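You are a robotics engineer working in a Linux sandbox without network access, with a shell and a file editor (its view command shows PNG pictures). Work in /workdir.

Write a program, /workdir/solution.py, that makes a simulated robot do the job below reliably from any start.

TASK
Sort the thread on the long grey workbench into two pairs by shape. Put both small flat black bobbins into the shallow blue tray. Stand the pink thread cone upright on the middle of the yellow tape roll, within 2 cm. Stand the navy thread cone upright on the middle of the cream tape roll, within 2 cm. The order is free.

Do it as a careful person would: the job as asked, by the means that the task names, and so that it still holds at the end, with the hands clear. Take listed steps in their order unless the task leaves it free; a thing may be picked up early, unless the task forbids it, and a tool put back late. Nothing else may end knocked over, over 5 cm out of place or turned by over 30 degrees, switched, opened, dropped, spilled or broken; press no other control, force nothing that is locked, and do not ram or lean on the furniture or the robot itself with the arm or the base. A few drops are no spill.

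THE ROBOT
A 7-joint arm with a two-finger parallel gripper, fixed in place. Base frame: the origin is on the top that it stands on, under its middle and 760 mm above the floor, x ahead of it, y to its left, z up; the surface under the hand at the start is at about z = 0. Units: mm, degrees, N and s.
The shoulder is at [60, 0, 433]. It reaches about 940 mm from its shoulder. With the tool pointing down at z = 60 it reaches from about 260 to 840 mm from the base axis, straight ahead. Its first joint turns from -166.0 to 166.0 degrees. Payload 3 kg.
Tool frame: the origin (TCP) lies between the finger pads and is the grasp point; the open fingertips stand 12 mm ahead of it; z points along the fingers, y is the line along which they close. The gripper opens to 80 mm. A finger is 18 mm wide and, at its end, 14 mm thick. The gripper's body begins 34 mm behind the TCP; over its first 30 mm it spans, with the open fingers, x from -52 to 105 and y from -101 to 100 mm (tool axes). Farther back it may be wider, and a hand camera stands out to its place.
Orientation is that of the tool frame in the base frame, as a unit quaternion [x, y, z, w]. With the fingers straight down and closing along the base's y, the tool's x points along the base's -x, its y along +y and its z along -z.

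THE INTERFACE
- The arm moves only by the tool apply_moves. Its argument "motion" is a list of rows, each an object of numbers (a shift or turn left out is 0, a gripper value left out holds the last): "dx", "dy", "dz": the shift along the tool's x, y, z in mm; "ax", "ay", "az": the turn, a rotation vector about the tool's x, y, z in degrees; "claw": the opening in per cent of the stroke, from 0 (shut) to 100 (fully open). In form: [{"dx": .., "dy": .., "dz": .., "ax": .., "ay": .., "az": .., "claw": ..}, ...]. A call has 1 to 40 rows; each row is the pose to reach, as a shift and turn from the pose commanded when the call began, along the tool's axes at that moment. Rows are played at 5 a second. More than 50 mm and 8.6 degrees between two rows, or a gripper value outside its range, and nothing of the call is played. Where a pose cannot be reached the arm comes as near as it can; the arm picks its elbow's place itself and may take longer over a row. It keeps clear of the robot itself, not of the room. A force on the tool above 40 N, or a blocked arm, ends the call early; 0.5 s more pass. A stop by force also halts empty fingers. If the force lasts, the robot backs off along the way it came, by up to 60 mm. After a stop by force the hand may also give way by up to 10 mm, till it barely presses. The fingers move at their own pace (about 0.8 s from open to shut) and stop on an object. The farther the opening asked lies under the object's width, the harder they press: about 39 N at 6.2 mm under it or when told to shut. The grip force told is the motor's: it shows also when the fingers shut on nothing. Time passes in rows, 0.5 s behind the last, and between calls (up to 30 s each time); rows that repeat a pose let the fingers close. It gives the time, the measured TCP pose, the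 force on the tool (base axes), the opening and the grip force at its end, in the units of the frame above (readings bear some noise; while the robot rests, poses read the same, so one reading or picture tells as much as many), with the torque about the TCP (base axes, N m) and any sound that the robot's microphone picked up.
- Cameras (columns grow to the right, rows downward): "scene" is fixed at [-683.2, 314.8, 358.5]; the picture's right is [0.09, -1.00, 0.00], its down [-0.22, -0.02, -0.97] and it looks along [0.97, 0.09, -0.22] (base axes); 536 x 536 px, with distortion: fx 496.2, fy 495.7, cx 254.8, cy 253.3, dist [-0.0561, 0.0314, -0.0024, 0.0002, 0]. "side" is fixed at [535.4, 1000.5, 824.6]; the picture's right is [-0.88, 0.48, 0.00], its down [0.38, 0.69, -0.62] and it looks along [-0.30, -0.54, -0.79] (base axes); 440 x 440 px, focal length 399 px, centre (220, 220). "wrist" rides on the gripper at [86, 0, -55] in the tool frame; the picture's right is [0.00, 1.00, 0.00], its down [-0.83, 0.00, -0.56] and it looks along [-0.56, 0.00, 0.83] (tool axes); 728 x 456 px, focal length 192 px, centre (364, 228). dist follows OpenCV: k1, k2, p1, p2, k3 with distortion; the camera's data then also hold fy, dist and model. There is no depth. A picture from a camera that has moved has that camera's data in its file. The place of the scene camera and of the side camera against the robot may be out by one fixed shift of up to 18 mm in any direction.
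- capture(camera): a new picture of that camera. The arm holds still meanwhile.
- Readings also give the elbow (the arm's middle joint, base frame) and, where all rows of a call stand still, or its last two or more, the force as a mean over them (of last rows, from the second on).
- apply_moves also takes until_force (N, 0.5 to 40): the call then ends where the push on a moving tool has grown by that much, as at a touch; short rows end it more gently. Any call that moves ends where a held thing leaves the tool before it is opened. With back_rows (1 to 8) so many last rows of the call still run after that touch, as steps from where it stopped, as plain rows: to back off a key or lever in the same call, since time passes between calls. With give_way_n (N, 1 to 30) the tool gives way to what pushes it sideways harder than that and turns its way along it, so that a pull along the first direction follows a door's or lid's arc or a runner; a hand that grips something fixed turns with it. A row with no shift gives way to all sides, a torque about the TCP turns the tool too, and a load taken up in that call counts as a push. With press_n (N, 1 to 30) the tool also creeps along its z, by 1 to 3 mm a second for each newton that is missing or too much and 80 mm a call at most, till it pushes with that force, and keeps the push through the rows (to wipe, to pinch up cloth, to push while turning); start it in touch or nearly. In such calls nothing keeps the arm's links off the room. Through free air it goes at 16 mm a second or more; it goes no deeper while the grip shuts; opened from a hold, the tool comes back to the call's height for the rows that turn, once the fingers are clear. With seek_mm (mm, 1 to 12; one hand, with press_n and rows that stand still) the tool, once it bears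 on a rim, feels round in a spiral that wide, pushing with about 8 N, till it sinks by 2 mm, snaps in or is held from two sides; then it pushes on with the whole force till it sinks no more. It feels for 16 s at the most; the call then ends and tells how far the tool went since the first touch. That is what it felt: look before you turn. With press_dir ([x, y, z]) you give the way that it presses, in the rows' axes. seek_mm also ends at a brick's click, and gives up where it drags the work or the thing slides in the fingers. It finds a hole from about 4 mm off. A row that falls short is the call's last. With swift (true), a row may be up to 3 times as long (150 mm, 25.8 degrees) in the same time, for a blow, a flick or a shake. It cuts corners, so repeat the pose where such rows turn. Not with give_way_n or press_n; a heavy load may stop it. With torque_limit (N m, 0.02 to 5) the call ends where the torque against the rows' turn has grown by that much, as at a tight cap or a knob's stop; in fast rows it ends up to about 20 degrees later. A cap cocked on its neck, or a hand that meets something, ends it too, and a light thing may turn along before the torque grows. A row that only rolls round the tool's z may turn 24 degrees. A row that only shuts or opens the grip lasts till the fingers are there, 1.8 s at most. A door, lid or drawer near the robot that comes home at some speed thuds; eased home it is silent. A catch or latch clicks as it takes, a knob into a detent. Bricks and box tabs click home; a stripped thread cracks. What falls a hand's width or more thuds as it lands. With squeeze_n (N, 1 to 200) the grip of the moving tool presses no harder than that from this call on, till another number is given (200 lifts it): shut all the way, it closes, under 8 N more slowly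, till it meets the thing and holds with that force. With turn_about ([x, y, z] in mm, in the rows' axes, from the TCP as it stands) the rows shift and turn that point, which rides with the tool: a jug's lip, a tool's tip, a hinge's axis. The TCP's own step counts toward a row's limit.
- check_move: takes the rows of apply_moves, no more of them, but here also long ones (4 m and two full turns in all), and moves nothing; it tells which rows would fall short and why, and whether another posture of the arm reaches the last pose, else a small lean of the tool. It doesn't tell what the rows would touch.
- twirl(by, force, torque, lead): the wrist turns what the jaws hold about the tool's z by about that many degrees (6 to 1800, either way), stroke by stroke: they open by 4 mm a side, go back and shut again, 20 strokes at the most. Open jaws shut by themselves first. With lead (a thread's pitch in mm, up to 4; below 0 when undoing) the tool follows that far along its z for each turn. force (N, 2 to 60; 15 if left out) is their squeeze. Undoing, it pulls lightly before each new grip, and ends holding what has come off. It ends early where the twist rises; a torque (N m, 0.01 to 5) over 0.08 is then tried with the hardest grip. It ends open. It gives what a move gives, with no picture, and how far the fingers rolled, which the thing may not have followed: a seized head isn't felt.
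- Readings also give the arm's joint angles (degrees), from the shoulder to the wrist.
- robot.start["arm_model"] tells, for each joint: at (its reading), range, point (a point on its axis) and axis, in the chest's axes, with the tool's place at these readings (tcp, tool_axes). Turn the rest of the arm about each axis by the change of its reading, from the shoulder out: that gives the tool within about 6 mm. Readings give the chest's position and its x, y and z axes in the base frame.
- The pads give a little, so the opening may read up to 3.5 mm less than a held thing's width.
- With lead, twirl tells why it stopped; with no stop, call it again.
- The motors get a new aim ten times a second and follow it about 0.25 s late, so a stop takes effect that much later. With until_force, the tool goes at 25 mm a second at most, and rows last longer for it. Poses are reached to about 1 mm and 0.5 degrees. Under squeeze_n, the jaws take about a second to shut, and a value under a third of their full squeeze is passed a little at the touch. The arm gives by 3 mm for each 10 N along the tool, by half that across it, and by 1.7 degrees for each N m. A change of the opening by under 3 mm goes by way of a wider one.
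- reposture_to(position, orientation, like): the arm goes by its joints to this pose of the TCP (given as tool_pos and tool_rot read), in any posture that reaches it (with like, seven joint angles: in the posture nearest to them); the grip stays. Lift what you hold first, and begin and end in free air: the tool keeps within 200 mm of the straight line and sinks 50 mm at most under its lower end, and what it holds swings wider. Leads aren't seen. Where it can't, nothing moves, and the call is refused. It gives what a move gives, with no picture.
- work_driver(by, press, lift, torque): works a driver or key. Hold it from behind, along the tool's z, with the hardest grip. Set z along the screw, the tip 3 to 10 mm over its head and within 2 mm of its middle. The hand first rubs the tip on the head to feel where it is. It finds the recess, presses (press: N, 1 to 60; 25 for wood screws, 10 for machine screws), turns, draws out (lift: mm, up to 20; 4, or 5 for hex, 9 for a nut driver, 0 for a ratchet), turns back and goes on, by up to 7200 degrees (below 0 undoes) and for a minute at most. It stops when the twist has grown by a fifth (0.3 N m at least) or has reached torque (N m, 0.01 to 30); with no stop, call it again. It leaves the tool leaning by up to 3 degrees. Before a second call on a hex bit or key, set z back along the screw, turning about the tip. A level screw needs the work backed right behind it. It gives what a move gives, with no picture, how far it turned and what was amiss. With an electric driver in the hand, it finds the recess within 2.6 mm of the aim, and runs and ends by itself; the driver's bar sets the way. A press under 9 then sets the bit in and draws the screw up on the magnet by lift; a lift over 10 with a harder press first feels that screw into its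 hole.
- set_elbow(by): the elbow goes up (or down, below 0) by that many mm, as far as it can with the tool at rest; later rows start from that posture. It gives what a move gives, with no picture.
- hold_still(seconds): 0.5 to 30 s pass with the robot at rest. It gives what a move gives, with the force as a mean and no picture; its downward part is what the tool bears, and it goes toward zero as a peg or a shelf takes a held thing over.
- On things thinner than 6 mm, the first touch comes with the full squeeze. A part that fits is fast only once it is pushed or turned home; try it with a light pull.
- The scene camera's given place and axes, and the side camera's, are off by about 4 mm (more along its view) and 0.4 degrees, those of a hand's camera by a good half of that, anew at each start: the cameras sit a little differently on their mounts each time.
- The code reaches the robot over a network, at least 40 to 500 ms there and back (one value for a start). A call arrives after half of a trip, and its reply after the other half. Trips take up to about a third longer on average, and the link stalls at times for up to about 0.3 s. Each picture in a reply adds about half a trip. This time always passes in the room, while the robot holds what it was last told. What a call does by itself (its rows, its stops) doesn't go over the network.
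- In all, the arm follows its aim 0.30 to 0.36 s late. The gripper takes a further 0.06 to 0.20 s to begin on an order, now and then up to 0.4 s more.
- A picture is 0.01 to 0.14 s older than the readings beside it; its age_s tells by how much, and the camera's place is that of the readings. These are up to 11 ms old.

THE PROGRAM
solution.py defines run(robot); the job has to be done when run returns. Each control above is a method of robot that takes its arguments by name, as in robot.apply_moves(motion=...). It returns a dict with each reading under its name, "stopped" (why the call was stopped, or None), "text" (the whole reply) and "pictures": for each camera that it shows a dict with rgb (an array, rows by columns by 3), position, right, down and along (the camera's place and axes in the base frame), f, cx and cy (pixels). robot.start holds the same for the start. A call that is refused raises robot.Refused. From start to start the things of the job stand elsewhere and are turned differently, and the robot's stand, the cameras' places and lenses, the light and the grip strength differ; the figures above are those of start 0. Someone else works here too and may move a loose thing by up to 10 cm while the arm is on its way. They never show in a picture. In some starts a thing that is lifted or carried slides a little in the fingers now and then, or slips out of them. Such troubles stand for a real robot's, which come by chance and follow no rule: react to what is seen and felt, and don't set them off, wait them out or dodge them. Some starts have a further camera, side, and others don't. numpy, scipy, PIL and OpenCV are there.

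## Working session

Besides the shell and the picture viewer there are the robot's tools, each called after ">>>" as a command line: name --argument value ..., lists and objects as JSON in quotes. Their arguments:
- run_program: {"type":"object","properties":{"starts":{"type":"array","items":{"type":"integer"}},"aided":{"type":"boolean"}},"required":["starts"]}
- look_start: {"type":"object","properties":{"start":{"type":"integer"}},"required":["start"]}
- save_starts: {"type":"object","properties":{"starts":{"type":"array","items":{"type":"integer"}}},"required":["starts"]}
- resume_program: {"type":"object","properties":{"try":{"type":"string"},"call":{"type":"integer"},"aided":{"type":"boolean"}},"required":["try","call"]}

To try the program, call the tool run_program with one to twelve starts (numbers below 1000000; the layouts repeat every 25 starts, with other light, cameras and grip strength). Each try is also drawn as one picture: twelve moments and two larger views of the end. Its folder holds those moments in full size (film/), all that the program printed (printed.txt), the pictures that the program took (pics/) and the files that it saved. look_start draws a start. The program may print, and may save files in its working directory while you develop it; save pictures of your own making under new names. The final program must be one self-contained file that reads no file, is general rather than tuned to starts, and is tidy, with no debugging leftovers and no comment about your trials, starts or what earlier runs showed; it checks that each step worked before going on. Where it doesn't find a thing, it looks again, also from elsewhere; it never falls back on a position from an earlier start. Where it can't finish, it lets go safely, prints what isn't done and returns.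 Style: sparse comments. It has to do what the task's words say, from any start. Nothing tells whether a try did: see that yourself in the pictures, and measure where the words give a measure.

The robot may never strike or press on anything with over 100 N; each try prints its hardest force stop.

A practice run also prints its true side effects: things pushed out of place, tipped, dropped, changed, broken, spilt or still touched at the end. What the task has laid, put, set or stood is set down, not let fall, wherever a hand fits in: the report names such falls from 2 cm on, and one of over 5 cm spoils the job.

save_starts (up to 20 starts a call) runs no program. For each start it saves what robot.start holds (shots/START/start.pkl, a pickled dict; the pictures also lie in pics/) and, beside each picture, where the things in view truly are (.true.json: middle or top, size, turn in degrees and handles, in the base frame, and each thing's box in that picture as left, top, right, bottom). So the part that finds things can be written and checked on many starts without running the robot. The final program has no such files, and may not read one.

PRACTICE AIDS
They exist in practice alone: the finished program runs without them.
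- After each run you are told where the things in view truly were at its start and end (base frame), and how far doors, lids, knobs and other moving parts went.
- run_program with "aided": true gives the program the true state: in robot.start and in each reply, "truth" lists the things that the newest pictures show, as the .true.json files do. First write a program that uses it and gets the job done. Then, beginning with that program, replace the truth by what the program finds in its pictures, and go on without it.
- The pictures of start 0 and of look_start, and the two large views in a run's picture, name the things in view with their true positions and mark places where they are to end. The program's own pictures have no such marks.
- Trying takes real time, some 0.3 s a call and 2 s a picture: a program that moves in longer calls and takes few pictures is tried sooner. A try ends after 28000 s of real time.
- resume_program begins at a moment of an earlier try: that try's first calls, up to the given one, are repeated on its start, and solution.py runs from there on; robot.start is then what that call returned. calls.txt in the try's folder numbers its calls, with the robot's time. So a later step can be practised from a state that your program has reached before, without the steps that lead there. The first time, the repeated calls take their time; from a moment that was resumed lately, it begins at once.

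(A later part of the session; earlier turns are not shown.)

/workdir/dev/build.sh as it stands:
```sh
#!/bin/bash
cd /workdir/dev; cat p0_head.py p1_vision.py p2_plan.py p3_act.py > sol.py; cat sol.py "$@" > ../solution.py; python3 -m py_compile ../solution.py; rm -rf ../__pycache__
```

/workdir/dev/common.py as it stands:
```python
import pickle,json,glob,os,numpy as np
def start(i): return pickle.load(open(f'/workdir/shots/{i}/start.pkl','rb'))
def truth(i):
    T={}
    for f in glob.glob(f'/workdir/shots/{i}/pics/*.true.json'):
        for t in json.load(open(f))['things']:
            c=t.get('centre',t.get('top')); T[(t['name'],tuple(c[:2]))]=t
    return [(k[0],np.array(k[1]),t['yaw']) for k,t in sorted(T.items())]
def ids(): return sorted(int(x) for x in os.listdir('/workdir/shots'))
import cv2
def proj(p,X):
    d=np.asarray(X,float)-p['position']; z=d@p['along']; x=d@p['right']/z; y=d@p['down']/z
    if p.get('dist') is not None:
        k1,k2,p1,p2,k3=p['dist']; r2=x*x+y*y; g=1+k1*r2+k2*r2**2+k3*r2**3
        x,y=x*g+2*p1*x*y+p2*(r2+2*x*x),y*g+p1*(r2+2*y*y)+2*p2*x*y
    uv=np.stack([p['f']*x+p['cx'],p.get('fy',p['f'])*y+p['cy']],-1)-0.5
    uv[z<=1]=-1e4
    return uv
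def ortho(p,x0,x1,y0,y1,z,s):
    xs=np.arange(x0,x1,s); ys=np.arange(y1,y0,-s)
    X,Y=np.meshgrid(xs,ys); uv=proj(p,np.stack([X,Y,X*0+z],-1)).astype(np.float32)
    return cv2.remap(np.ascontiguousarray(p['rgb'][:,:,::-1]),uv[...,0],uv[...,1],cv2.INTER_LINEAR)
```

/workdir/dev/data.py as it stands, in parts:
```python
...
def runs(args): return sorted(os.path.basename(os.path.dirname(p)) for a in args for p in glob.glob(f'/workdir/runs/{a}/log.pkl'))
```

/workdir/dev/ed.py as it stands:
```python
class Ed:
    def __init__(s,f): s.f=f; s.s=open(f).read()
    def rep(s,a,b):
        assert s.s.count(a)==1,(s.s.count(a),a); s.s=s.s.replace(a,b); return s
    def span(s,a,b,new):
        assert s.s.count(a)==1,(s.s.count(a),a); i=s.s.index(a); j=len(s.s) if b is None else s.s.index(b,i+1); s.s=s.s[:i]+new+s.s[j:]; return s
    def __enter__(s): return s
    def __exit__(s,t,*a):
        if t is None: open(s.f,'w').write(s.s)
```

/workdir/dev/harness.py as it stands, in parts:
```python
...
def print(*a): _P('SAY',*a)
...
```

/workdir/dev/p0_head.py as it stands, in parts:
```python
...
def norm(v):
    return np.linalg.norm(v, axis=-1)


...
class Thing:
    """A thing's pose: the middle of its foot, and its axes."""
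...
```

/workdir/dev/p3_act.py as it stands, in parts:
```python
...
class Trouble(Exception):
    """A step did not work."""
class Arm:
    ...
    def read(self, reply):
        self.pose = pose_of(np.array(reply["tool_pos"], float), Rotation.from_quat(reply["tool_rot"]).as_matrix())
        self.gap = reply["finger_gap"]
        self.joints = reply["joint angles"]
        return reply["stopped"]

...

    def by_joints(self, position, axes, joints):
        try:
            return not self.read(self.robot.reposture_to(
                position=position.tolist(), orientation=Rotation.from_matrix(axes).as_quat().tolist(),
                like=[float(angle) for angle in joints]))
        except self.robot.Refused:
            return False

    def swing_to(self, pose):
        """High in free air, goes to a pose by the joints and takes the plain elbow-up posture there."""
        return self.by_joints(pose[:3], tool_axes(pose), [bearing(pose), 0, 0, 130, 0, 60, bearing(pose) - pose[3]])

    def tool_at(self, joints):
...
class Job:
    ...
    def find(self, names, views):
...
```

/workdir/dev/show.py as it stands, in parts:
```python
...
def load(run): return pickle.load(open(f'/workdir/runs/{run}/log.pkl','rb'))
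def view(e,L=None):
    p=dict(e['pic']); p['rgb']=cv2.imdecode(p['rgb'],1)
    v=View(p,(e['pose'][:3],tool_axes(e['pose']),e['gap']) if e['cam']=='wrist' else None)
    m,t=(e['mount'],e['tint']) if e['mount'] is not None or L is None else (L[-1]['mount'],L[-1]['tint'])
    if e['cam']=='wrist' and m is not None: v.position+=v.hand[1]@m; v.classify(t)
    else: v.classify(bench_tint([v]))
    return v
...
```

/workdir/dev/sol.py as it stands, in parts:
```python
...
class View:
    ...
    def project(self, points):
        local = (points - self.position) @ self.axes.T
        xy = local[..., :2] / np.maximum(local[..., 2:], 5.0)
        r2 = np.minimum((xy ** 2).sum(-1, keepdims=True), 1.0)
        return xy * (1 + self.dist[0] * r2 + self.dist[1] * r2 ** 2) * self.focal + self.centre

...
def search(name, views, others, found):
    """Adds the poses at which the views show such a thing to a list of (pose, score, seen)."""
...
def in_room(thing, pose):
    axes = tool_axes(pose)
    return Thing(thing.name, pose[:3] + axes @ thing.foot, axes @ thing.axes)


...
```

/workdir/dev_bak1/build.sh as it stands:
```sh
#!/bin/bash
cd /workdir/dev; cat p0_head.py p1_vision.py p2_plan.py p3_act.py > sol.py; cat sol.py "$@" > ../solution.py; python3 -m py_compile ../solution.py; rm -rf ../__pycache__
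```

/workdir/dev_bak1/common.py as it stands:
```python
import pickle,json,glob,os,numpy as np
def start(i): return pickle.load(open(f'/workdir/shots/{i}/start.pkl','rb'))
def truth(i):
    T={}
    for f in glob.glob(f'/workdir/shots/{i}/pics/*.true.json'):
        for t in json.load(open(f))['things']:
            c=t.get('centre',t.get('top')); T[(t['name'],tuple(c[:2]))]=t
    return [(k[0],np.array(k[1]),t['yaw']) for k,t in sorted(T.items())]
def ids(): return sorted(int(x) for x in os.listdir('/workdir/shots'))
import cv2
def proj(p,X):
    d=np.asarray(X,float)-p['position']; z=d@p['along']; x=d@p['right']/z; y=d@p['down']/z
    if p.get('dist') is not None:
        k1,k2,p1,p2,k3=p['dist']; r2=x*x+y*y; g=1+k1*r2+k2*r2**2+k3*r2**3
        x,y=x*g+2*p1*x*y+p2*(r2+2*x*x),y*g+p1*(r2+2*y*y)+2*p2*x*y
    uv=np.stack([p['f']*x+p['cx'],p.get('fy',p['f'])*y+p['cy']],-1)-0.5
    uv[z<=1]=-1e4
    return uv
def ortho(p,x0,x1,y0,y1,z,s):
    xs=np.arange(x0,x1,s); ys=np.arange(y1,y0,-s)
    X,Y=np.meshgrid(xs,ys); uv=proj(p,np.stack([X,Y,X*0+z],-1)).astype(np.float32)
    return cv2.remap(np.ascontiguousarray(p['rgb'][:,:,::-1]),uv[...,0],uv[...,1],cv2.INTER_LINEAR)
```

>>> run_program --starts '[0,117,131]' --aided true

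```text
start 0: the program ran to its end; ended at 32 s after 17 calls; force stops 0; side effects: none; picture: runs/017_start0/film.png
truly, at the start (base frame, mm): full bobbin middle [21.0, 339.0, 5.0], turned 129.0 degrees; bobbin tray top [383.0, 654.0, 2.0], turned 125.0 degrees; full bobbin middle [300.0, 628.0, 5.0], turned 0.0 degrees; pink thread cone middle [244.0, 503.0, 55.0], turned -88.0 degrees; yellow tape roll middle [183.0, 362.0, 7.0], turned 4.0 degrees; navy thread cone middle [541.0, 696.0, 55.0], turned -110.0 degrees; masking tape roll middle [349.0, 824.0, 23.0], turned 45.0 degrees
truly, at the end (base frame, mm): full bobbin middle [21.0, 339.0, 5.0], turned 129.0 degrees; bobbin tray top [383.0, 654.0, 2.0], turned 125.0 degrees; full bobbin middle [300.0, 628.0, 5.0], turned 0.0 degrees; pink thread cone middle [244.0, 503.0, 55.0], turned -88.0 degrees; yellow tape roll middle [183.0, 362.0, 7.0], turned 4.0 degrees; navy thread cone middle [541.0, 696.0, 55.0], turned -110.0 degrees; masking tape roll middle [349.0, 824.0, 23.0], turned 45.0 degrees

start 117: the program ran to its end; ended at 37 s after 17 calls; force stops 0; side effects: none; picture: runs/017_start117/film.png
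truly, at the start (base frame, mm): full bobbin middle [-8.0, 278.0, 5.0], turned -168.0 degrees; bobbin tray top [190.0, 658.0, 2.0], turned 45.0 degrees; full bobbin middle [351.0, 584.0, 5.0], turned 20.0 degrees; pink thread cone middle [417.0, 494.0, 55.0], turned 168.0 degrees; yellow tape roll middle [111.0, 334.0, 7.0], turned -168.0 degrees; navy thread cone middle [485.0, 699.0, 55.0], turned -60.0 degrees; masking tape roll middle [311.0, 793.0, 23.0], turned 45.0 degrees
truly, at the end (base frame, mm): full bobbin middle [-8.0, 278.0, 5.0], turned -168.0 degrees; bobbin tray top [190.0, 658.0, 2.0], turned 45.0 degrees; full bobbin middle [351.0, 584.0, 5.0], turned 20.0 degrees; pink thread cone middle [417.0, 494.0, 55.0], turned 168.0 degrees; yellow tape roll middle [111.0, 334.0, 7.0], turned -168.0 degrees; navy thread cone middle [485.0, 699.0, 55.0], turned -60.0 degrees; masking tape roll middle [311.0, 793.0, 23.0], turned 45.0 degrees; thread spool middle [296.0, 552.0, 22.0], turned 45.0 degrees

start 131: the program ran to its end; ended at 34 s after 17 calls; force stops 0; side effects: none; picture: runs/017_start131/film.png
truly, at the start (base frame, mm): full bobbin middle [131.0, 724.0, 5.0], turned 64.0 degrees; bobbin tray top [397.0, 500.0, 2.0], turned -90.0 degrees; full bobbin middle [268.0, 216.0, 5.0], turned 1.0 degrees; pink thread cone middle [300.0, 797.0, 55.0], turned -142.0 degrees; yellow tape roll middle [281.0, 638.0, 7.0], turned 153.0 degrees; navy thread cone middle [146.0, 308.0, 55.0], turned -161.0 degrees; masking tape roll middle [407.0, 320.0, 23.0], turned -90.0 degrees
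truly, at the end (base frame, mm): full bobbin middle [131.0, 724.0, 5.0], turned 64.0 degrees; bobbin tray top [397.0, 500.0, 2.0], turned -90.0 degrees; full bobbin middle [268.0, 216.0, 5.0], turned 1.0 degrees; pink thread cone middle [300.0, 797.0, 55.0], turned -142.0 degrees; yellow tape roll middle [281.0, 638.0, 7.0], turned 153.0 degrees; navy thread cone middle [146.0, 308.0, 55.0], turned -161.0 degrees; masking tape roll middle [407.0, 320.0, 23.0], turned -90.0 degrees; thread spool middle [247.0, 500.0, 22.0], turned -90.0 degrees; bobbin tray middle [397.0, 500.0, 8.0], turned -90.0 degrees
```

```bash
cd /workdir/runs; for f in 017*/out.txt; do echo $f; grep -v '] reposture' $f | cut -c1-130; done
```

```text
017_start0/out.txt
[0 0s] SAY [-94.2 322.3 291.7   0.    0.    0. ] [50.3, -48.7, 71.6, 158.0, 56.8, 58.5, 75.0] 115.5681421061929
[1 0s] check would fall short: row 4, 5, 6, 7, 8, 9, 10, 11, 12, 13, 14 (row 4: the arm would meet the robot's body; short by 10.0
[2 0s] REFUSED reposture_to it found no way there; nothing moved
[3 2s] SAY [-129.7  375.4  340.4   25.    -0.1    0.1] [ 41 -50  73 145  53  67  53] []
[4 4s] SAY [-220.3  349.6  339.6   54.8   -0.2    0. ] [ 48 -46  77 140  51  65  37] []
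[5 7s] SAY [-319.9  239.8  340.9  100.3    0.1    0.2] [ 68 -43  77 140  49  62  12] []
[6 11s] SAY [-349.9   59.8  339.5  150.    -0.1    0.3] [ 99 -46  71 147  50  63 -15] []
[7 13s] SAY [-312.6  -18.3  335.7 -188.    -3.    -2.5] [150 -25  35 155  15  50   0] []
[8 15s] SAY [-346.7  -60.2  614.2 -185.1  -14.8   31.1] [153 -51  31 140  10  55  -2] []
[9 17s] SAY [-215.2 -153.   950.8 -194.   -22.4   77.8] [153 -66  25 115   2  50  -1] []
[10 19s] SAY [  35.4   11.8 1212.4  155.1    0.2  144.8] [155 -60   1 105   4 -10  -4] []
[11 23s] SAY [  69.9   26.1 1211.9   69.9   -0.3  145. ] [ 70 -60   1 105   3 -10  -4] []
[12 25s] SAY [ 131.3  196.2 1001.8   69.9    0.1   79.8] [ 70 -65   0 115  -1  50   0] []
[13 27s] SAY [136.5 209.4 643.1  70.    0.1   5. ] [ 68 -60   1 135   1 100  -1] []
[14 30s] SAY [199.1 381.8 369.6  70.1  -0.1 -16.9] [ 66 -10   4 137   0  70  -1] []
[16 32s] SAY [342.7 282.3 359.   34.8   0.1 -20.3] [ 52  -8  -8 137   2  72   8] []
[17 32s] SAY 1
[17 32s] real 40 cpu 1
017_start117/out.txt
[0 0s] SAY [-83.2 325.4 318.6   0.    0.    0. ] [51.1, -51.2, 66.2, 157.3, 53.3, 62.9, 74.5] 113.75303483886006
[1 0s] check would fall short: row 4, 5, 6, 7, 8, 9, 10, 11, 12, 13, 14 (row 4: the arm would meet the robot's body; short by 19.0
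[2 0s] REFUSED reposture_to it found no way there; nothing moved
[3 3s] SAY [-130.8  375.8  340.4   25.1   -0.2    0.1] [ 40 -50  73 144  53  67  53] []
[4 6s] SAY [-219.1  349.7  340.4   55.     0.2    0.1] [ 48 -46  77 140  52  65  36] []
[5 9s] SAY [-320.   240.3  339.3  100.2    0.1    0.3] [ 68 -43  77 140  49  62  12] []
[6 12s] SAY [-351.7   59.9  341.1  149.7    0.1   -0.3] [ 99 -45  71 146  49  63 -14] []
[7 15s] SAY [-312.6  -18.1  335.7 -188.1   -3.2   -2.4] [150 -25  35 155  15  50   0] []
[8 17s] SAY [-347.6  -60.2  614.1 -185.3  -14.4   30.8] [153 -51  31 140  10  56  -1] []
[9 19s] SAY [-214.9 -153.4  951.1 -193.8  -22.5   77.7] [153 -66  25 115   3  50  -2] []
[10 22s] SAY [  35.3   11.9 1212.9  155.1   -0.1  144.9] [155 -60   0 105   2 -10  -2] []
[11 25s] SAY [  69.    25.8 1212.    69.9    0.1  145.1] [ 70 -60   0 105   2 -10  -2] []
[12 28s] SAY [ 131.   196.3 1001.8   70.1   -0.    80.3] [ 71 -65   0 115  -1  50   1] []
[13 30s] SAY [135.7 209.1 643.   70.    0.1   4.8] [ 68 -60   1 135   1 100  -1] []
[14 33s] SAY [199.  381.7 369.6  70.2   0.1 -16.9] [ 66 -10   4 137   1  70  -1] []
[16 36s] SAY [341.5 282.  360.6  34.8  -0.2 -19.9] [ 52  -9  -8 137   2  71   8] []
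[17 36s] SAY 1
[17 36s] real 43 cpu 1
017_start131/out.txt
[0 0s] SAY [-79.1 326.3 315.5   0.    0.    0. ] [50.0, -51.6, 67.0, 157.5, 54.2, 62.9, 73.3] 113.0883004101904
[1 0s] check would fall short: row 4, 5, 6, 7, 8, 9, 10, 11, 12, 13, 14 (row 4: the arm would meet the robot's body; short by 29.0
[2 0s] REFUSED reposture_to it found no way there; nothing moved
[3 2s] SAY [-129.3  375.   339.6   25.1    0.     0. ] [ 41 -50  73 145  53  66  53] []
[4 4s] SAY [-221.1  350.1  340.2   54.9   -0.2    0.2] [ 48 -46  77 140  51  64  37] []
[5 7s] SAY [-319.4  239.8  340.6  100.2   -0.     0.2] [ 68 -43  77 140  48  62  12] []
[6 11s] SAY [-350.3   59.7  341.3  150.     0.2    0.3] [100 -45  70 147  49  62 -14] []
[7 13s] SAY [-312.4  -18.4  336.2 -188.3   -3.3   -2.4] [150 -25  35 155  14  50   1] []
[8 15s] SAY [-347.6  -60.4  614.7 -185.1  -14.7   30.8] [153 -51  31 140  10  56  -2] []
[9 17s] SAY [-215.5 -153.5  950.6 -193.8  -22.5   77.8] [153 -66  25 115   3  50  -2] []
[10 20s] SAY [  34.7   12.3 1212.3  154.8    0.   144.9] [155 -60   0 105   3 -10  -3] []
[11 24s] SAY [  68.9   25.8 1212.5   70.1   -0.2  145. ] [ 70 -60   0 105   2 -10  -2] []
[12 26s] SAY [ 131.2  196.  1002.1   70.2    0.1   80.3] [ 71 -65   0 115  -1  50   0] []
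[13 29s] SAY [135.5 208.9 642.5  70.1   0.    4.9] [ 69 -60   1 135   1 100  -1] []
[14 31s] SAY [198.4 381.7 369.1  70.2  -0.  -17.2] [ 67 -10   3 137   0  70   0] []
[16 34s] SAY [342.3 282.1 359.7  34.9   0.2 -19.8] [ 52  -9  -9 137   2  71   8] []
[17 34s] SAY 1
[17 34s] real 42 cpu 1
```

```bash
cd /workdir/dev && python3 - <<'E'
from ed import Ed
with Ed('p3_act.py') as e:
    e.span('    def by_joints(self','    def swing_to','''    def by_joints(self, position, axes, joints):
        """Goes to a pose in about the given posture; False if the robot finds no way there."""
        try:
            reply = self.robot.reposture_to(position=position.tolist(), like=[float(angle) for angle in joints],
                                            orientation=Rotation.from_matrix(axes).as_quat().tolist())
        except self.robot.Refused:
            return False
        if self.read(reply):
            raise Trouble(reply["stopped"])
        return True

''')
E
./build.sh harness.py
cat > sm.py <<'E'
import sys,glob,re
for a in sys.argv[1:]:
  for f in sorted(glob.glob(f'/workdir/runs/{a}*/out.txt'),key=lambda f:int(re.search(r'start(\d+)',f)[1])):
    L=open(f).read().split('\n'); print('==',f.split('/')[-2],L[-2],'approaches',sum(' approach ' in l for l in L),'carries',sum('] carry' in l for l in L),'sinks',sum(' sink ' in l for l in L),'seatlooks',sum('crea' in l and 'held' in l for l in L))
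    for i,l in enumerate(L):
        if 'SAY Done' in l: continue
        if any(k in l for k in ('SAY','STOP','GONE','REFUSED','False','Error','None')): print('  ',l[:170])
        elif 'survey' in l and ('[ ' in l[12:] or 'e[' in l or "missing []" not in l): print('  ',l[:260])
        elif 'alone' in l and 'navy' in l: print('     ',L[i-1][L[i-1].find('held')+22:],'|',l[l.find('navy')+17:])
        elif ' look ' in l:
            m=re.search(r' e\[ *([-\d.]+) +([-\d.]+) *\]',l)
            if m and max(abs(float(m[1])),abs(float(m[2])))>3: print('  ',l[:170])
E
```

```text
(no output)
```

>>> run_program --starts '[17,18,22,24,2,3,19,21,23,30]' --aided true

```text
start 17: the program ran to its end; ended at 308 s after 173 calls; force stops 0; side effects: none; picture: runs/018_start17/film.png
truly, at the start (base frame, mm): full bobbin middle [-8.0, 278.0, 5.0], turned -168.0 degrees; bobbin tray top [190.0, 658.0, 2.0], turned 45.0 degrees; full bobbin middle [351.0, 584.0, 5.0], turned 20.0 degrees; pink thread cone middle [417.0, 494.0, 55.0], turned 168.0 degrees; yellow tape roll middle [111.0, 334.0, 7.0], turned -168.0 degrees; navy thread cone middle [485.0, 699.0, 55.0], turned -60.0 degrees; masking tape roll middle [311.0, 793.0, 23.0], turned 45.0 degrees; thread spool middle [296.0, 552.0, 22.0], turned 45.0 degrees
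truly, at the end (base frame, mm): full bobbin middle [201.0, 648.0, 9.0], turned 67.0 degrees; bobbin tray top [191.0, 659.0, 2.0], turned 45.0 degrees; full bobbin middle [182.0, 668.0, 9.0], turned 127.0 degrees; pink thread cone middle [112.0, 336.0, 68.0], turned 166.0 degrees; yellow tape roll middle [111.0, 334.0, 7.0], turned -168.0 degrees; navy thread cone middle [311.0, 793.0, 99.0], turned -52.0 degrees; masking tape roll middle [311.0, 793.0, 23.0], turned 45.0 degrees; thread spool middle [296.0, 552.0, 22.0], turned 45.0 degrees; bobbin tray middle [191.0, 659.0, 8.0], turned 45.0 degrees

start 18: the program ran to its end; ended at 257 s after 140 calls; force stops 0; side effects: none; picture: runs/018_start18/film.png
truly, at the start (base frame, mm): full bobbin middle [223.0, 117.0, 5.0], turned -95.0 degrees; bobbin tray top [612.0, -95.0, 2.0], turned -45.0 degrees; full bobbin middle [616.0, -494.0, 5.0], turned -144.0 degrees; pink thread cone middle [366.0, -129.0, 55.0], turned -34.0 degrees; yellow tape roll middle [379.0, -15.0, 7.0], turned 43.0 degrees; navy thread cone middle [684.0, -466.0, 55.0], turned 143.0 degrees; masking tape roll middle [747.0, -215.0, 23.0], turned -45.0 degrees; thread spool middle [506.0, -201.0, 22.0], turned -45.0 degrees; bobbin tray middle [612.0, -95.0, 8.0], turned -45.0 degrees
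truly, at the end (base frame, mm): full bobbin middle [620.0, -85.0, 9.0], turned -79.0 degrees; bobbin tray top [613.0, -95.0, 2.0], turned -45.0 degrees; full bobbin middle [602.0, -106.0, 9.0], turned -80.0 degrees; pink thread cone middle [380.0, -16.0, 68.0], turned -20.0 degrees; yellow tape roll middle [379.0, -16.0, 7.0], turned 43.0 degrees; navy thread cone middle [746.0, -214.0, 99.0], turned 158.0 degrees; masking tape roll middle [747.0, -215.0, 23.0], turned -45.0 degrees; thread spool middle [506.0, -201.0, 22.0], turned -45.0 degrees; bobbin tray middle [613.0, -95.0, 8.0], turned -45.0 degrees

start 22: the program ran to its end; ended at 234 s after 152 calls; force stops 0; side effects: none; picture: runs/018_start22/film.png
truly, at the start (base frame, mm): full bobbin middle [672.0, 63.0, 5.0], turned -21.0 degrees; bobbin tray top [567.0, -220.0, 2.0], turned -17.0 degrees; full bobbin middle [255.0, -57.0, 5.0], turned -7.0 degrees; pink thread cone middle [681.0, 142.0, 55.0], turned -102.0 degrees; yellow tape roll middle [929.0, -84.0, 7.0], turned 89.0 degrees; navy thread cone middle [316.0, -198.0, 55.0], turned 141.0 degrees; masking tape roll middle [173.0, -215.0, 23.0], turned -64.0 degrees; bobbin tray middle [567.0, -220.0, 8.0], turned -17.0 degrees; thread spool middle [590.0, -50.0, 22.0], turned 180.0 degrees
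truly, at the end (base frame, mm): full bobbin middle [563.0, -234.0, 9.0], turned 53.0 degrees; bobbin tray top [567.0, -220.0, 2.0], turned -17.0 degrees; full bobbin middle [571.0, -206.0, 9.0], turned 53.0 degrees; pink thread cone middle [930.0, -84.0, 68.0], turned -173.0 degrees; yellow tape roll middle [930.0, -85.0, 7.0], turned 89.0 degrees; navy thread cone middle [174.0, -214.0, 99.0], turned 118.0 degrees; masking tape roll middle [173.0, -215.0, 23.0], turned -64.0 degrees; bobbin tray middle [567.0, -220.0, 8.0], turned -17.0 degrees; thread spool middle [590.0, -50.0, 22.0], turned 180.0 degrees

start 24: the program ran to its end; ended at 185 s after 131 calls; force stops 0; side effects: none; picture: runs/018_start24/film.png
truly, at the start (base frame, mm): full bobbin middle [479.0, 313.0, 5.0], turned -126.0 degrees; bobbin tray top [513.0, 211.0, 2.0], turned -52.0 degrees; full bobbin middle [347.0, 165.0, 5.0], turned 119.0 degrees; pink thread cone middle [453.0, 443.0, 55.0], turned -69.0 degrees; yellow tape roll middle [680.0, 491.0, 7.0], turned -9.0 degrees; navy thread cone middle [303.0, 285.0, 55.0], turned 160.0 degrees; masking tape roll middle [397.0, 38.0, 23.0], turned 20.0 degrees; thread spool middle [438.0, 297.0, 22.0], turned -135.0 degrees; bobbin tray middle [513.0, 211.0, 8.0], turned -52.0 degrees
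truly, at the end (base frame, mm): full bobbin middle [501.0, 206.0, 9.0], turned 113.0 degrees; bobbin tray top [512.0, 214.0, 2.0], turned -51.0 degrees; full bobbin middle [522.0, 223.0, 9.0], turned 74.0 degrees; pink thread cone middle [680.0, 490.0, 68.0], turned -76.0 degrees; yellow tape roll middle [680.0, 491.0, 7.0], turned -9.0 degrees; navy thread cone middle [396.0, 37.0, 99.0], turned 115.0 degrees; masking tape roll middle [397.0, 38.0, 23.0], turned 20.0 degrees; bobbin tray middle [512.0, 214.0, 8.0], turned -51.0 degrees; thread spool middle [438.0, 297.0, 22.0], turned -135.0 degrees

start 2: the program ran to its end; ended at 201 s after 133 calls; force stops 0; side effects: none; picture: runs/018_start2/film.png
truly, at the start (base frame, mm): full bobbin middle [325.0, 35.0, 5.0], turned 39.0 degrees; bobbin tray top [432.0, 422.0, 2.0], turned 31.0 degrees; full bobbin middle [556.0, 446.0, 5.0], turned 75.0 degrees; pink thread cone middle [526.0, 223.0, 55.0], turned 173.0 degrees; yellow tape roll middle [307.0, 187.0, 7.0], turned 6.0 degrees; navy thread cone middle [649.0, 369.0, 55.0], turned -100.0 degrees; masking tape roll middle [610.0, 688.0, 23.0], turned 121.0 degrees; thread spool middle [520.0, 379.0, 22.0], turned 45.0 degrees
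truly, at the end (base frame, mm): full bobbin middle [426.0, 433.0, 9.0], turned 159.0 degrees; bobbin tray top [433.0, 422.0, 2.0], turned 32.0 degrees; full bobbin middle [441.0, 409.0, 9.0], turned 143.0 degrees; pink thread cone middle [308.0, 187.0, 68.0], turned -179.0 degrees; yellow tape roll middle [307.0, 187.0, 7.0], turned 7.0 degrees; navy thread cone middle [611.0, 688.0, 99.0], turned -108.0 degrees; masking tape roll middle [610.0, 688.0, 23.0], turned 121.0 degrees; thread spool middle [520.0, 379.0, 22.0], turned 45.0 degrees; bobbin tray middle [433.0, 422.0, 8.0], turned 32.0 degrees

start 3: the program ran to its end; ended at 226 s after 124 calls; force stops 0; side effects: none; picture: runs/018_start3/film.png
truly, at the start (base frame, mm): full bobbin middle [321.0, -11.0, 5.0], turned 9.0 degrees; bobbin tray top [507.0, 236.0, 2.0], turned -3.0 degrees; full bobbin middle [483.0, 171.0, 5.0], turned 96.0 degrees; pink thread cone middle [621.0, 58.0, 55.0], turned 107.0 degrees; yellow tape roll middle [111.0, 299.0, 7.0], turned -48.0 degrees; navy thread cone middle [929.0, 6.0, 55.0], turned -124.0 degrees; masking tape roll middle [665.0, 274.0, 23.0], turned -166.0 degrees; thread spool middle [524.0, 100.0, 22.0], turned 0.0 degrees; bobbin tray middle [507.0, 236.0, 8.0], turned -3.0 degrees
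truly, at the end (base frame, mm): full bobbin middle [507.0, 221.0, 9.0], turned 101.0 degrees; bobbin tray top [507.0, 236.0, 2.0], turned -3.0 degrees; full bobbin middle [509.0, 249.0, 9.0], turned 105.0 degrees; pink thread cone middle [111.0, 302.0, 68.0], turned 175.0 degrees; yellow tape roll middle [111.0, 299.0, 7.0], turned -48.0 degrees; navy thread cone middle [665.0, 274.0, 99.0], turned -132.0 degrees; masking tape roll middle [665.0, 274.0, 23.0], turned -166.0 degrees; thread spool middle [524.0, 100.0, 22.0], turned 0.0 degrees; bobbin tray middle [507.0, 236.0, 8.0], turned -3.0 degrees

start 19: the program ran to its end; ended at 231 s after 144 calls; force stops 0; side effects: none; picture: runs/018_start19/film.png
truly, at the start (base frame, mm): full bobbin middle [285.0, 105.0, 5.0], turned 148.0 degrees; bobbin tray top [474.0, 618.0, 2.0], turned -118.0 degrees; full bobbin middle [614.0, 204.0, 5.0], turned 139.0 degrees; pink thread cone middle [583.0, 271.0, 55.0], turned -146.0 degrees; yellow tape roll middle [429.0, 173.0, 7.0], turned -79.0 degrees; navy thread cone middle [537.0, 361.0, 55.0], turned -136.0 degrees; masking tape roll middle [671.0, 578.0, 23.0], turned -10.0 degrees; thread spool middle [454.0, 312.0, 22.0], turned 45.0 degrees
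truly, at the end (base frame, mm): full bobbin middle [460.0, 624.0, 9.0], turned 113.0 degrees; bobbin tray top [474.0, 618.0, 2.0], turned -118.0 degrees; full bobbin middle [486.0, 613.0, 9.0], turned 73.0 degrees; pink thread cone middle [430.0, 174.0, 68.0], turned 169.0 degrees; yellow tape roll middle [429.0, 173.0, 7.0], turned -79.0 degrees; navy thread cone middle [672.0, 578.0, 99.0], turned -136.0 degrees; masking tape roll middle [671.0, 578.0, 23.0], turned -10.0 degrees; thread spool middle [454.0, 312.0, 22.0], turned 45.0 degrees; bobbin tray middle [474.0, 618.0, 8.0], turned -118.0 degrees

start 21: the program ran to its end; ended at 187 s after 119 calls; force stops 0; side effects: none; picture: runs/018_start21/film.png
truly, at the start (base frame, mm): full bobbin middle [836.0, 45.0, 5.0], turned 9.0 degrees; bobbin tray top [433.0, -299.0, 2.0], turned -153.0 degrees; full bobbin middle [659.0, -181.0, 5.0], turned -145.0 degrees; pink thread cone middle [571.0, -215.0, 55.0], turned 74.0 degrees; yellow tape roll middle [837.0, -77.0, 7.0], turned 49.0 degrees; navy thread cone middle [350.0, -131.0, 55.0], turned -53.0 degrees; masking tape roll middle [186.0, -268.0, 23.0], turned 131.0 degrees; bobbin tray middle [433.0, -299.0, 8.0], turned -153.0 degrees; thread spool middle [600.0, -140.0, 22.0], turned 180.0 degrees
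truly, at the end (base frame, mm): full bobbin middle [426.0, -286.0, 9.0], turned -5.0 degrees; bobbin tray top [433.0, -299.0, 2.0], turned -153.0 degrees; full bobbin middle [439.0, -310.0, 9.0], turned 142.0 degrees; pink thread cone middle [838.0, -77.0, 68.0], turned 149.0 degrees; yellow tape roll middle [837.0, -77.0, 7.0], turned 49.0 degrees; navy thread cone middle [186.0, -268.0, 99.0], turned -91.0 degrees; masking tape roll middle [186.0, -268.0, 23.0], turned 131.0 degrees; thread spool middle [600.0, -140.0, 22.0], turned 180.0 degrees; bobbin tray middle [433.0, -299.0, 8.0], turned -153.0 degrees

start 23: the program ran to its end; ended at 263 s after 159 calls; force stops 0; side effects: none; picture: runs/018_start23/film.png
truly, at the start (base frame, mm): full bobbin middle [620.0, 417.0, 5.0], turned -176.0 degrees; bobbin tray top [684.0, 94.0, 2.0], turned -135.0 degrees; full bobbin middle [427.0, 214.0, 5.0], turned 56.0 degrees; pink thread cone middle [565.0, 340.0, 55.0], turned -168.0 degrees; yellow tape roll middle [745.0, 360.0, 7.0], turned 129.0 degrees; navy thread cone middle [347.0, 179.0, 55.0], turned -134.0 degrees; masking tape roll middle [366.0, -15.0, 23.0], turned 160.0 degrees
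truly, at the end (base frame, mm): full bobbin middle [674.0, 103.0, 9.0], turned 123.0 degrees; bobbin tray top [684.0, 94.0, 2.0], turned -135.0 degrees; full bobbin middle [693.0, 85.0, 9.0], turned -23.0 degrees; pink thread cone middle [746.0, 360.0, 68.0], turned -173.0 degrees; yellow tape roll middle [745.0, 360.0, 7.0], turned 129.0 degrees; navy thread cone middle [365.0, -15.0, 99.0], turned -157.0 degrees; masking tape roll middle [366.0, -15.0, 23.0], turned 160.0 degrees; bobbin tray middle [684.0, 94.0, 8.0], turned -135.0 degrees; thread spool middle [578.0, 200.0, 22.0], turned -135.0 degrees

start 30: the program ran to its end; ended at 238 s after 160 calls; force stops 0; side effects: none; picture: runs/018_start30/film.png
truly, at the start (base frame, mm): full bobbin middle [306.0, 234.0, 5.0], turned -83.0 degrees; bobbin tray top [515.0, 680.0, 2.0], turned -53.0 degrees; full bobbin middle [753.0, 477.0, 5.0], turned 67.0 degrees; pink thread cone middle [485.0, 370.0, 55.0], turned 101.0 degrees; yellow tape roll middle [412.0, 289.0, 7.0], turned 145.0 degrees; navy thread cone middle [618.0, 496.0, 55.0], turned -121.0 degrees; masking tape roll middle [697.0, 563.0, 23.0], turned 123.0 degrees; thread spool middle [541.0, 470.0, 22.0], turned 45.0 degrees
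truly, at the end (base frame, mm): full bobbin middle [504.0, 671.0, 9.0], turned 22.0 degrees; bobbin tray top [515.0, 681.0, 2.0], turned -53.0 degrees; full bobbin middle [524.0, 688.0, 9.0], turned 70.0 degrees; pink thread cone middle [413.0, 290.0, 68.0], turned 104.0 degrees; yellow tape roll middle [412.0, 289.0, 7.0], turned 145.0 degrees; navy thread cone middle [697.0, 563.0, 99.0], turned -121.0 degrees; masking tape roll middle [697.0, 563.0, 23.0], turned 123.0 degrees; thread spool middle [541.0, 470.0, 22.0], turned 45.0 degrees; bobbin tray middle [515.0, 681.0, 8.0], turned -53.0 degrees
```

```bash
cd /workdir/dev; python3 sm.py 018
```

```text
== 018_start2 [133 200s] real 320 cpu 24 approaches 5 carries 4 sinks 4 seatlooks 6
   [22 39s]   look z44 GONE firs[557 446   5] e[ 48.8 -47.8] 
       tilt0.2 e[0.7 1.5] T4 gap 44.2 miss [-0.4  0.6  1. ] true [-1. -1.] |  tilt1.8 e[0.3 0.8] T3
== 018_start3 [124 225s] real 339 cpu 19 approaches 5 carries 4 sinks 4 seatlooks 3
       tilt2.3 e[-1.9  1.3] gap 46.6 miss [-0.1 -0.2  1.4] true [0. 0.] |  tilt0.7 e[0.9 0.3]
== 018_start17 [173 308s] real 483 cpu 59 approaches 6 carries 4 sinks 4 seatlooks 3
   [48 102s] STOP stopped in row 16: the held thing left the tool; the commanded pose is now the measured on [225.7, 394.1, 126.2] [-0.2, 0.7, 0.5] 0.0
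   [48 102s] SAY Looking again: stopped in row 16: the held thing left the tool; the commanded pose is now the measured one
   [99 179s] STOP stopped in row 10: the held thing left the tool; the commanded pose is now the measured on [299.7, 666.2, 72.9] [0.1, 0.1, -0.5] 0.0
   [99 179s] SAY Looking again: stopped in row 10: the held thing left the tool; the commanded pose is now the measured one
       tilt0.6 e[0.2 0.1] gap 45.6 miss [-0.2  0.   0.6] true [0. 0.] |  tilt2.3 e[-0.   0.1]
== 018_start18 [140 256s] real 380 cpu 23 approaches 5 carries 4 sinks 4 seatlooks 2
   [70 134s] STOP stopped in row 8: the held thing left the tool; the commanded pose is now the measured one [691.6, -430.0, 157.2] [0.1, -0.3, -0.8] 0.0
   [70 134s] SAY Looking again: stopped in row 8: the held thing left the tool; the commanded pose is now the measured one
      00] tilt1.1 e[-0.2  0.1] gap 48.4 miss [-0.   0.4  0.1] true [-1.  1.] | 00] tilt1.3 e[-0.4 -0.1]
== 018_start19 [144 231s] real 375 cpu 34 approaches 5 carries 4 sinks 4 seatlooks 6
   [34 64s]   look z45 GONE firs[286 107   5] e[-56.4 -61.5] 
       tilt0.4 e[-0.9 -0.1] gap 47.6 miss [-0.1  0.1  1.2] true [1. 1.] |  tilt3.1 e[0.1 0.5]
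   [144 231s] survey ye 1.4 | cr 0.4 | pi 2.1 | navy[672 580 101] tilt3.1 e[0.2 2. ] | tr 3.8 | sp 2.9 | fi 3.9 | se 3.6 missing [] open 0
== 018_start21 [119 187s] real 298 cpu 21 approaches 4 carries 4 sinks 4 seatlooks 5
      00] tilt1.5 e[-1.   1.4] gap 47.1 miss [-0.4  0.4  0.9] true [0. 0.] | 01] tilt1.8 e[-1.1  1.4]
== 018_start22 [152 234s] real 391 cpu 29 approaches 5 carries 4 sinks 9 seatlooks 4
      01] tilt0.8 e[0.1 0.1] gap 48.1 miss [0.1 0.4 1.3] true [0. 1.] | 01] tilt1.0 e[-1.   0.2]
   [152 234s] survey ye 2.3 | cr 0.6 | pink[928 -82  70] tilt3.8 e[-1.7  1.5] | na 0.7 | tr 1.5 | sp 0.7 | fi 1.5 | se 1.5 missing [] open 0
== 018_start23 [159 262s] real 445 cpu 61 approaches 6 carries 4 sinks 4 seatlooks 5
       tilt1.1 e[-1.2 -0.1] gap 44.0 miss [-0.5 -0.   2.2] true [-1.  0.] |  tilt0.3 e[ 0.3 -0.1]
   [107 168s] STOP stopped in row 17: the held thing left the tool; the commanded pose is now the measured on [659.1, 182.0, 72.9] [-0.7, 0.1, -0.1] 0.0
   [107 168s] SAY Looking again: stopped in row 17: the held thing left the tool; the commanded pose is now the measured one
   [146 238s]   look z201 GONE firs[675 103   9] tilt0.4 e[ 0.9 -0.3] 
   [146 238s] SAY Looking again: the first bobbin is not seen in its place
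== 018_start24 [131 185s] real 302 cpu 32 approaches 4 carries 4 sinks 4 seatlooks 4
       tilt1.5 e[-1.8  0. ] gap 46.8 miss [-0.  -0.3  1.8] true [-1. -1.] |  tilt1.7 e[1.  0.8]
== 018_start30 [160 238s] real 393 cpu 28 approaches 5 carries 4 sinks 4 seatlooks 6
   [26 46s] STOP stopped in row 25: the held thing left the tool; the commanded pose is now the measured on [423.7, 566.6, 77.9] [0.2, -1.7, -0.4] 0.5
   [26 46s] SAY Looking again: stopped in row 25: the held thing left the tool; the commanded pose is now the measured one
       tilt0.2 e[-0.7 -0.3] gap 46.7 miss [-0.2 -0.1  1.5] true [0. 0.] |  tilt1.9 e[-0.7 -0.8]
```

```bash
cd /workdir/runs; grep -A18 'approach navy' 018_start2/out.txt | cut -c1-190; grep -A24 'approach pink' 018_start22/out.txt | tail -24| cut -c1-190; cd ../dev; python3 - <<'E'
from show import *
L=load('018_start2')
print([t for t in L[-1]['truth'] if 'navy' in t['name']])
E
```

```text
[94 153s] approach navy cone cream roll [648.7 368.6  86.3  60.    0.   37.5] roll 28 clear 61.4 [ -4  50  34 112 -16  -4 -30]
[95 153s]   look z178  navy[649 369  55] e[-0.   0.1] 
[97 156s]   look z139  navy[649 369  55] e[-0.1 -0.1] 
[99 159s]   look z87  navy[649 369  55] e[-0.2 -0.2] 
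[100 161s] pick True [648.8 368.5  86.8  60.2   0.   37.6] 44.2
[102 167s] carry [612.2 688.2 131.8  52.5   0.   37.6] roll 1 44.2 [50 78  2 48 -3 17  0]
[103 167s]   look z152  crea[610 688  22] e[-0.  -0.2] held navy[614 689 120] tilt4.5 e[0.7 0.4] gap 44.2 miss [ 0.9 -1.6 20.4] true [3. 1.]
[105 172s]   sink True dz -0.4
[106 172s]   look z131 HIDDEN crea[610 688  22] e[-0.  -0.2] held navy[610 688 100] tilt0.7 e[0.3 0.6] T5 gap 44.2 miss [-0.  -0.8  0. ] true [ 0. -1.]
[108 173s]   look z132 HIDDEN crea[610 688  22] e[-0.  -0.2] held navy[610 689 100] tilt0.4 e[0.7 1. ] T4 gap 44.2 miss [-0.6  0.9  0.4] true [-1.  0.]
[110 174s]   look z132 HIDDEN crea[610 688  22] e[-0.  -0.2] held navy[610 688 101] tilt1.2 e[0.9 0.9] T5 gap 44.2 miss [0.7 0.9 1. ] true [-1. -1.]
[112 176s]   look z133 HIDDEN crea[610 688  22] e[-0.  -0.2] held navy[610 687 101] tilt0.5 e[1.2 1.3] T4 gap 44.2 miss [ 0.1 -0.9  1.6] true [-1. -2.]
[114 177s]   look z133 HIDDEN crea[610 688  22] e[-0.  -0.2] held navy[610 689 101] tilt0.2 e[0.7 1.5] T4 gap 44.2 miss [-0.4  0.6  1. ] true [-1. -1.]
[117 181s]   alone True navy[611 689  97] tilt1.8 e[0.3 0.8] T3
[121 185s]   look z200  navy[611 689  97] tilt1.8 e[0.3 0.8] T3 
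[133 200s] survey ye 0.1 | cr 0.2 | pi 0.2 | na 1.9 | tr 2.5 | sp 0.6 | fi 1.2 | se 1.4 missing [] open 0
[133 200s] SAY Done: both bobbins lie in the tray and both cones stand on their rolls.
[133 200s] real 320 cpu 24
[55 94s]   look z177  pink[605 124  55] e[-0.4  0.9] 
[57 97s]   look z138  pink[605 124  55] e[-0.5  1. ] 
[59 100s]   look z87  pink[604 124  55] e[-0.5  1.1] 
[60 103s] pick True [604.6 124.3  86.9  60.3   0.   37.1] 45.5
[62 110s] carry [927.6 -83.1 100.9  -7.5   0.   37.1] roll -2 45.5 [  8  83 -25  47  44  18 -18]
[63 110s]   look z122  yell[930 -84   7] e[ 0.7 -0. ] held pink[927 -85  90] tilt1.7 e[0.5 0.4] gap 45.5 miss [-4.8 -0.2 21.2] true [-3. -1.]
[65 115s]   sink True dz -0.4
[66 115s]   look z100 HIDDEN yell[930 -84   7] e[-0.3  1. ] held pink[932 -84  69] tilt3.3 e[0.8 0.8] gap 45.5 miss [-1.1  0.   0.9] true [1. 0.]
[68 119s]   sink True dz 1.8
[69 119s]   look z102 HIDDEN yell[930 -84   7] e[0.7 1. ] held pink[928 -83  69] tilt3.7 e[0. 1.] T3 gap 45.5 miss [1.8 0.5 0.3] true [-1.  1.]
[71 124s]   sink True dz -0.9
[72 124s]   look z100 HIDDEN yell[930 -84   7] e[-0.3  1. ] held pink[930 -85  69] tilt2.8 e[0.5 0.4] gap 45.5 miss [-1.9 -0.2  0.3] true [0. 0.]
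[74 125s]   look z102 HIDDEN yell[930 -84   7] e[-0.3  1. ] held pink[933 -85  70] tilt3.4 e[0.7 0.4] gap 45.5 miss [-0.2 -0.1  1.8] true [2. 0.]
[76 129s]   sink True dz 1.3
[77 129s]   look z101 HIDDEN yell[930 -84   7] e[-0.3  1. ] held pink[930 -83  69] tilt3.4 e[-0.2  0.9] T3 gap 45.5 miss [3.3 0.7 0.3] true [0. 1.]
[79 134s]   sink True dz -0.7
[80 134s]   look z100 HIDDEN yell[930 -84   7] e[-0.3  1. ] held pink[930 -84  69] tilt3.2 e[0.1 0.7] gap 45.5 miss [-2.6 -0.1  0.2] true [0. 0.]
[82 138s]   sink True dz 1.0
[83 138s]   look z101 HIDDEN yell[930 -84   7] e[-0.3  1. ] held pink[929 -84  69] tilt2.4 e[0.3 0.5] T2 gap 45.5 miss [1.8 0.1 0.3] true [-1.  1.]
[85 139s]   look z102 HIDDEN yell[930 -84   7] e[-0.3  1. ] held pink[928 -84  69] tilt2.8 e[-0.4  0.4] T2 gap 45.5 miss [0.5 0.2 1. ] true [-2.  1.]
[88 143s]   alone True pink[931 -84  70] tilt3.8 e[0.6 0.3]
[92 148s]   look z202  pink[931 -84  70] tilt3.8 e[0.6 0.4] 
[95 153s] approach second bobbin tray [672.6  64.1  13.    7.5   0.    0. ] roll 2 clear 47.0 [ 34  41 -28 110  31  37 -21]
[96 153s]   look z149  seco[673  63   5] e[0.7 0.3] 
[{'name': 'navy thread cone', 'centre': [611.0, 688.0, 99.0], 'size': [62.0, 62.0, 109.0], 'yaw': -108.0, 'tilt': 3, 'foot_top_z': [43.0, 155.0]}]
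```

```bash
cd /workdir/dev; python3 show.py 018_start2 99,103,106,117 1
```

```text
99 ['transfer', 'pick', 'close_in', 'look', 'snap'] [648.8 368.6  87.1  60.2   0.   37.6]
103 ['try_job', 'transfer', 'place', 'look', 'snap'] [612.6 688.7 152.   52.4  -0.2  37.6]
106 ['lower', 'seat', 'has_moved', 'look', 'snap'] [607.4 684.3 131.2  52.2  -0.2  42.2]
117 ['place', 'lower', 'seat', 'stands_alone', 'snap'] [606.8 684.7 133.1  52.3  -0.4  42.1]
```

View /workdir/pics/z.png

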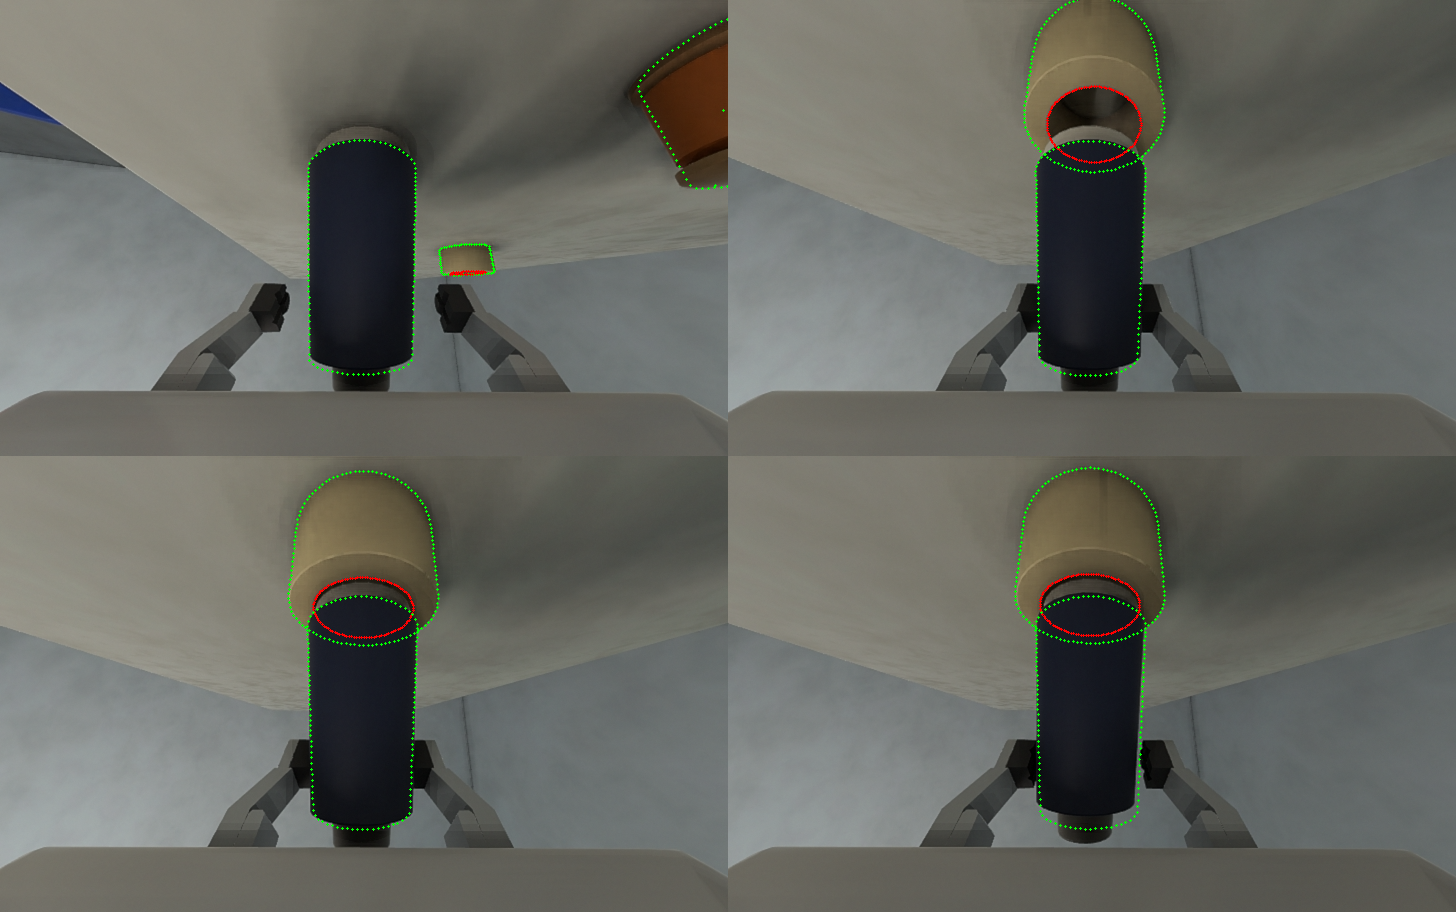

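```bash
cd /workdir/dev; python3 - <<'E'
from data import *
ims=[]
for run in runs(['018*','015_start13','015_start16']):
    L=load(run); e=[e for e in L if e['load'] and e['load'][0]=='navy cone'][1]; v=view(e)
    a=np.clip(v.rgb[40:410,290:440,::-1]**.7*6,0,255).astype(np.uint8); m=(v.maps['navy cone'][40:410,290:440]*255).astype(np.uint8)
    c=in_room(Thing(*e['load']),e['pose']); px=v.project(c.foot+c.axis*np.array([[30],[60],[92]])+ (v.position-c.foot)*[1,1,0]/norm((v.position-c.foot)[:2])*24).astype(int)
    print(run,int(e['pose'][5]),[(v.soft[y,x]/np.exp([e['tint'][0],0,e['tint'][1]])).round().astype(int).tolist() for x,y in px],[round(float(v.maps['light'][y,x]),1) for x,y in px])
    ims.append(np.vstack([a,np.dstack([m]*3)]))
cv2.imwrite('/workdir/pics/z.png',cv2.resize(np.hstack(ims),None,fx=.8,fy=.8))
E
```

```text
015_start13 31 [[35, 40, 56], [36, 40, 56], [42, 44, 57]] [-1.2, -1.2, -1.1]
015_start16 -30 [[33, 33, 43], [31, 33, 41], [28, 29, 40]] [-1.3, -1.4, -1.5]
018_start17 22 [[35, 40, 59], [33, 38, 54], [33, 37, 51]] [-1.3, -1.3, -1.3]
018_start18 7 [[34, 38, 56], [34, 38, 57], [37, 42, 60]] [-1.2, -1.2, -1.1]
018_start19 22 [[25, 29, 43], [26, 29, 43], [28, 31, 43]] [-1.3, -1.3, -1.3]
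018_start2 42 [[24, 27, 39], [26, 28, 39], [19, 20, 27]] [-1.4, -1.3, -1.6]
018_start21 -7 [[26, 30, 42], [25, 29, 42], [25, 29, 43]] [-1.2, -1.3, -1.3]
018_start22 -22 [[36, 38, 49], [33, 35, 47], [30, 33, 48]] [-1.3, -1.4, -1.5]
018_start23 -7 [[27, 30, 42], [25, 29, 42], [24, 28, 41]] [-1.4, -1.4, -1.4]
018_start24 0 [[30, 34, 47], [27, 32, 45], [28, 31, 44]] [-1.4, -1.5, -1.5]
018_start3 37 [[25, 29, 42], [27, 31, 44], [23, 25, 33]] [-1.3, -1.3, -1.5]
018_start30 22 [[36, 41, 59], [35, 41, 60], [38, 43, 60]] [-1.2, -1.2, -1.2]
```

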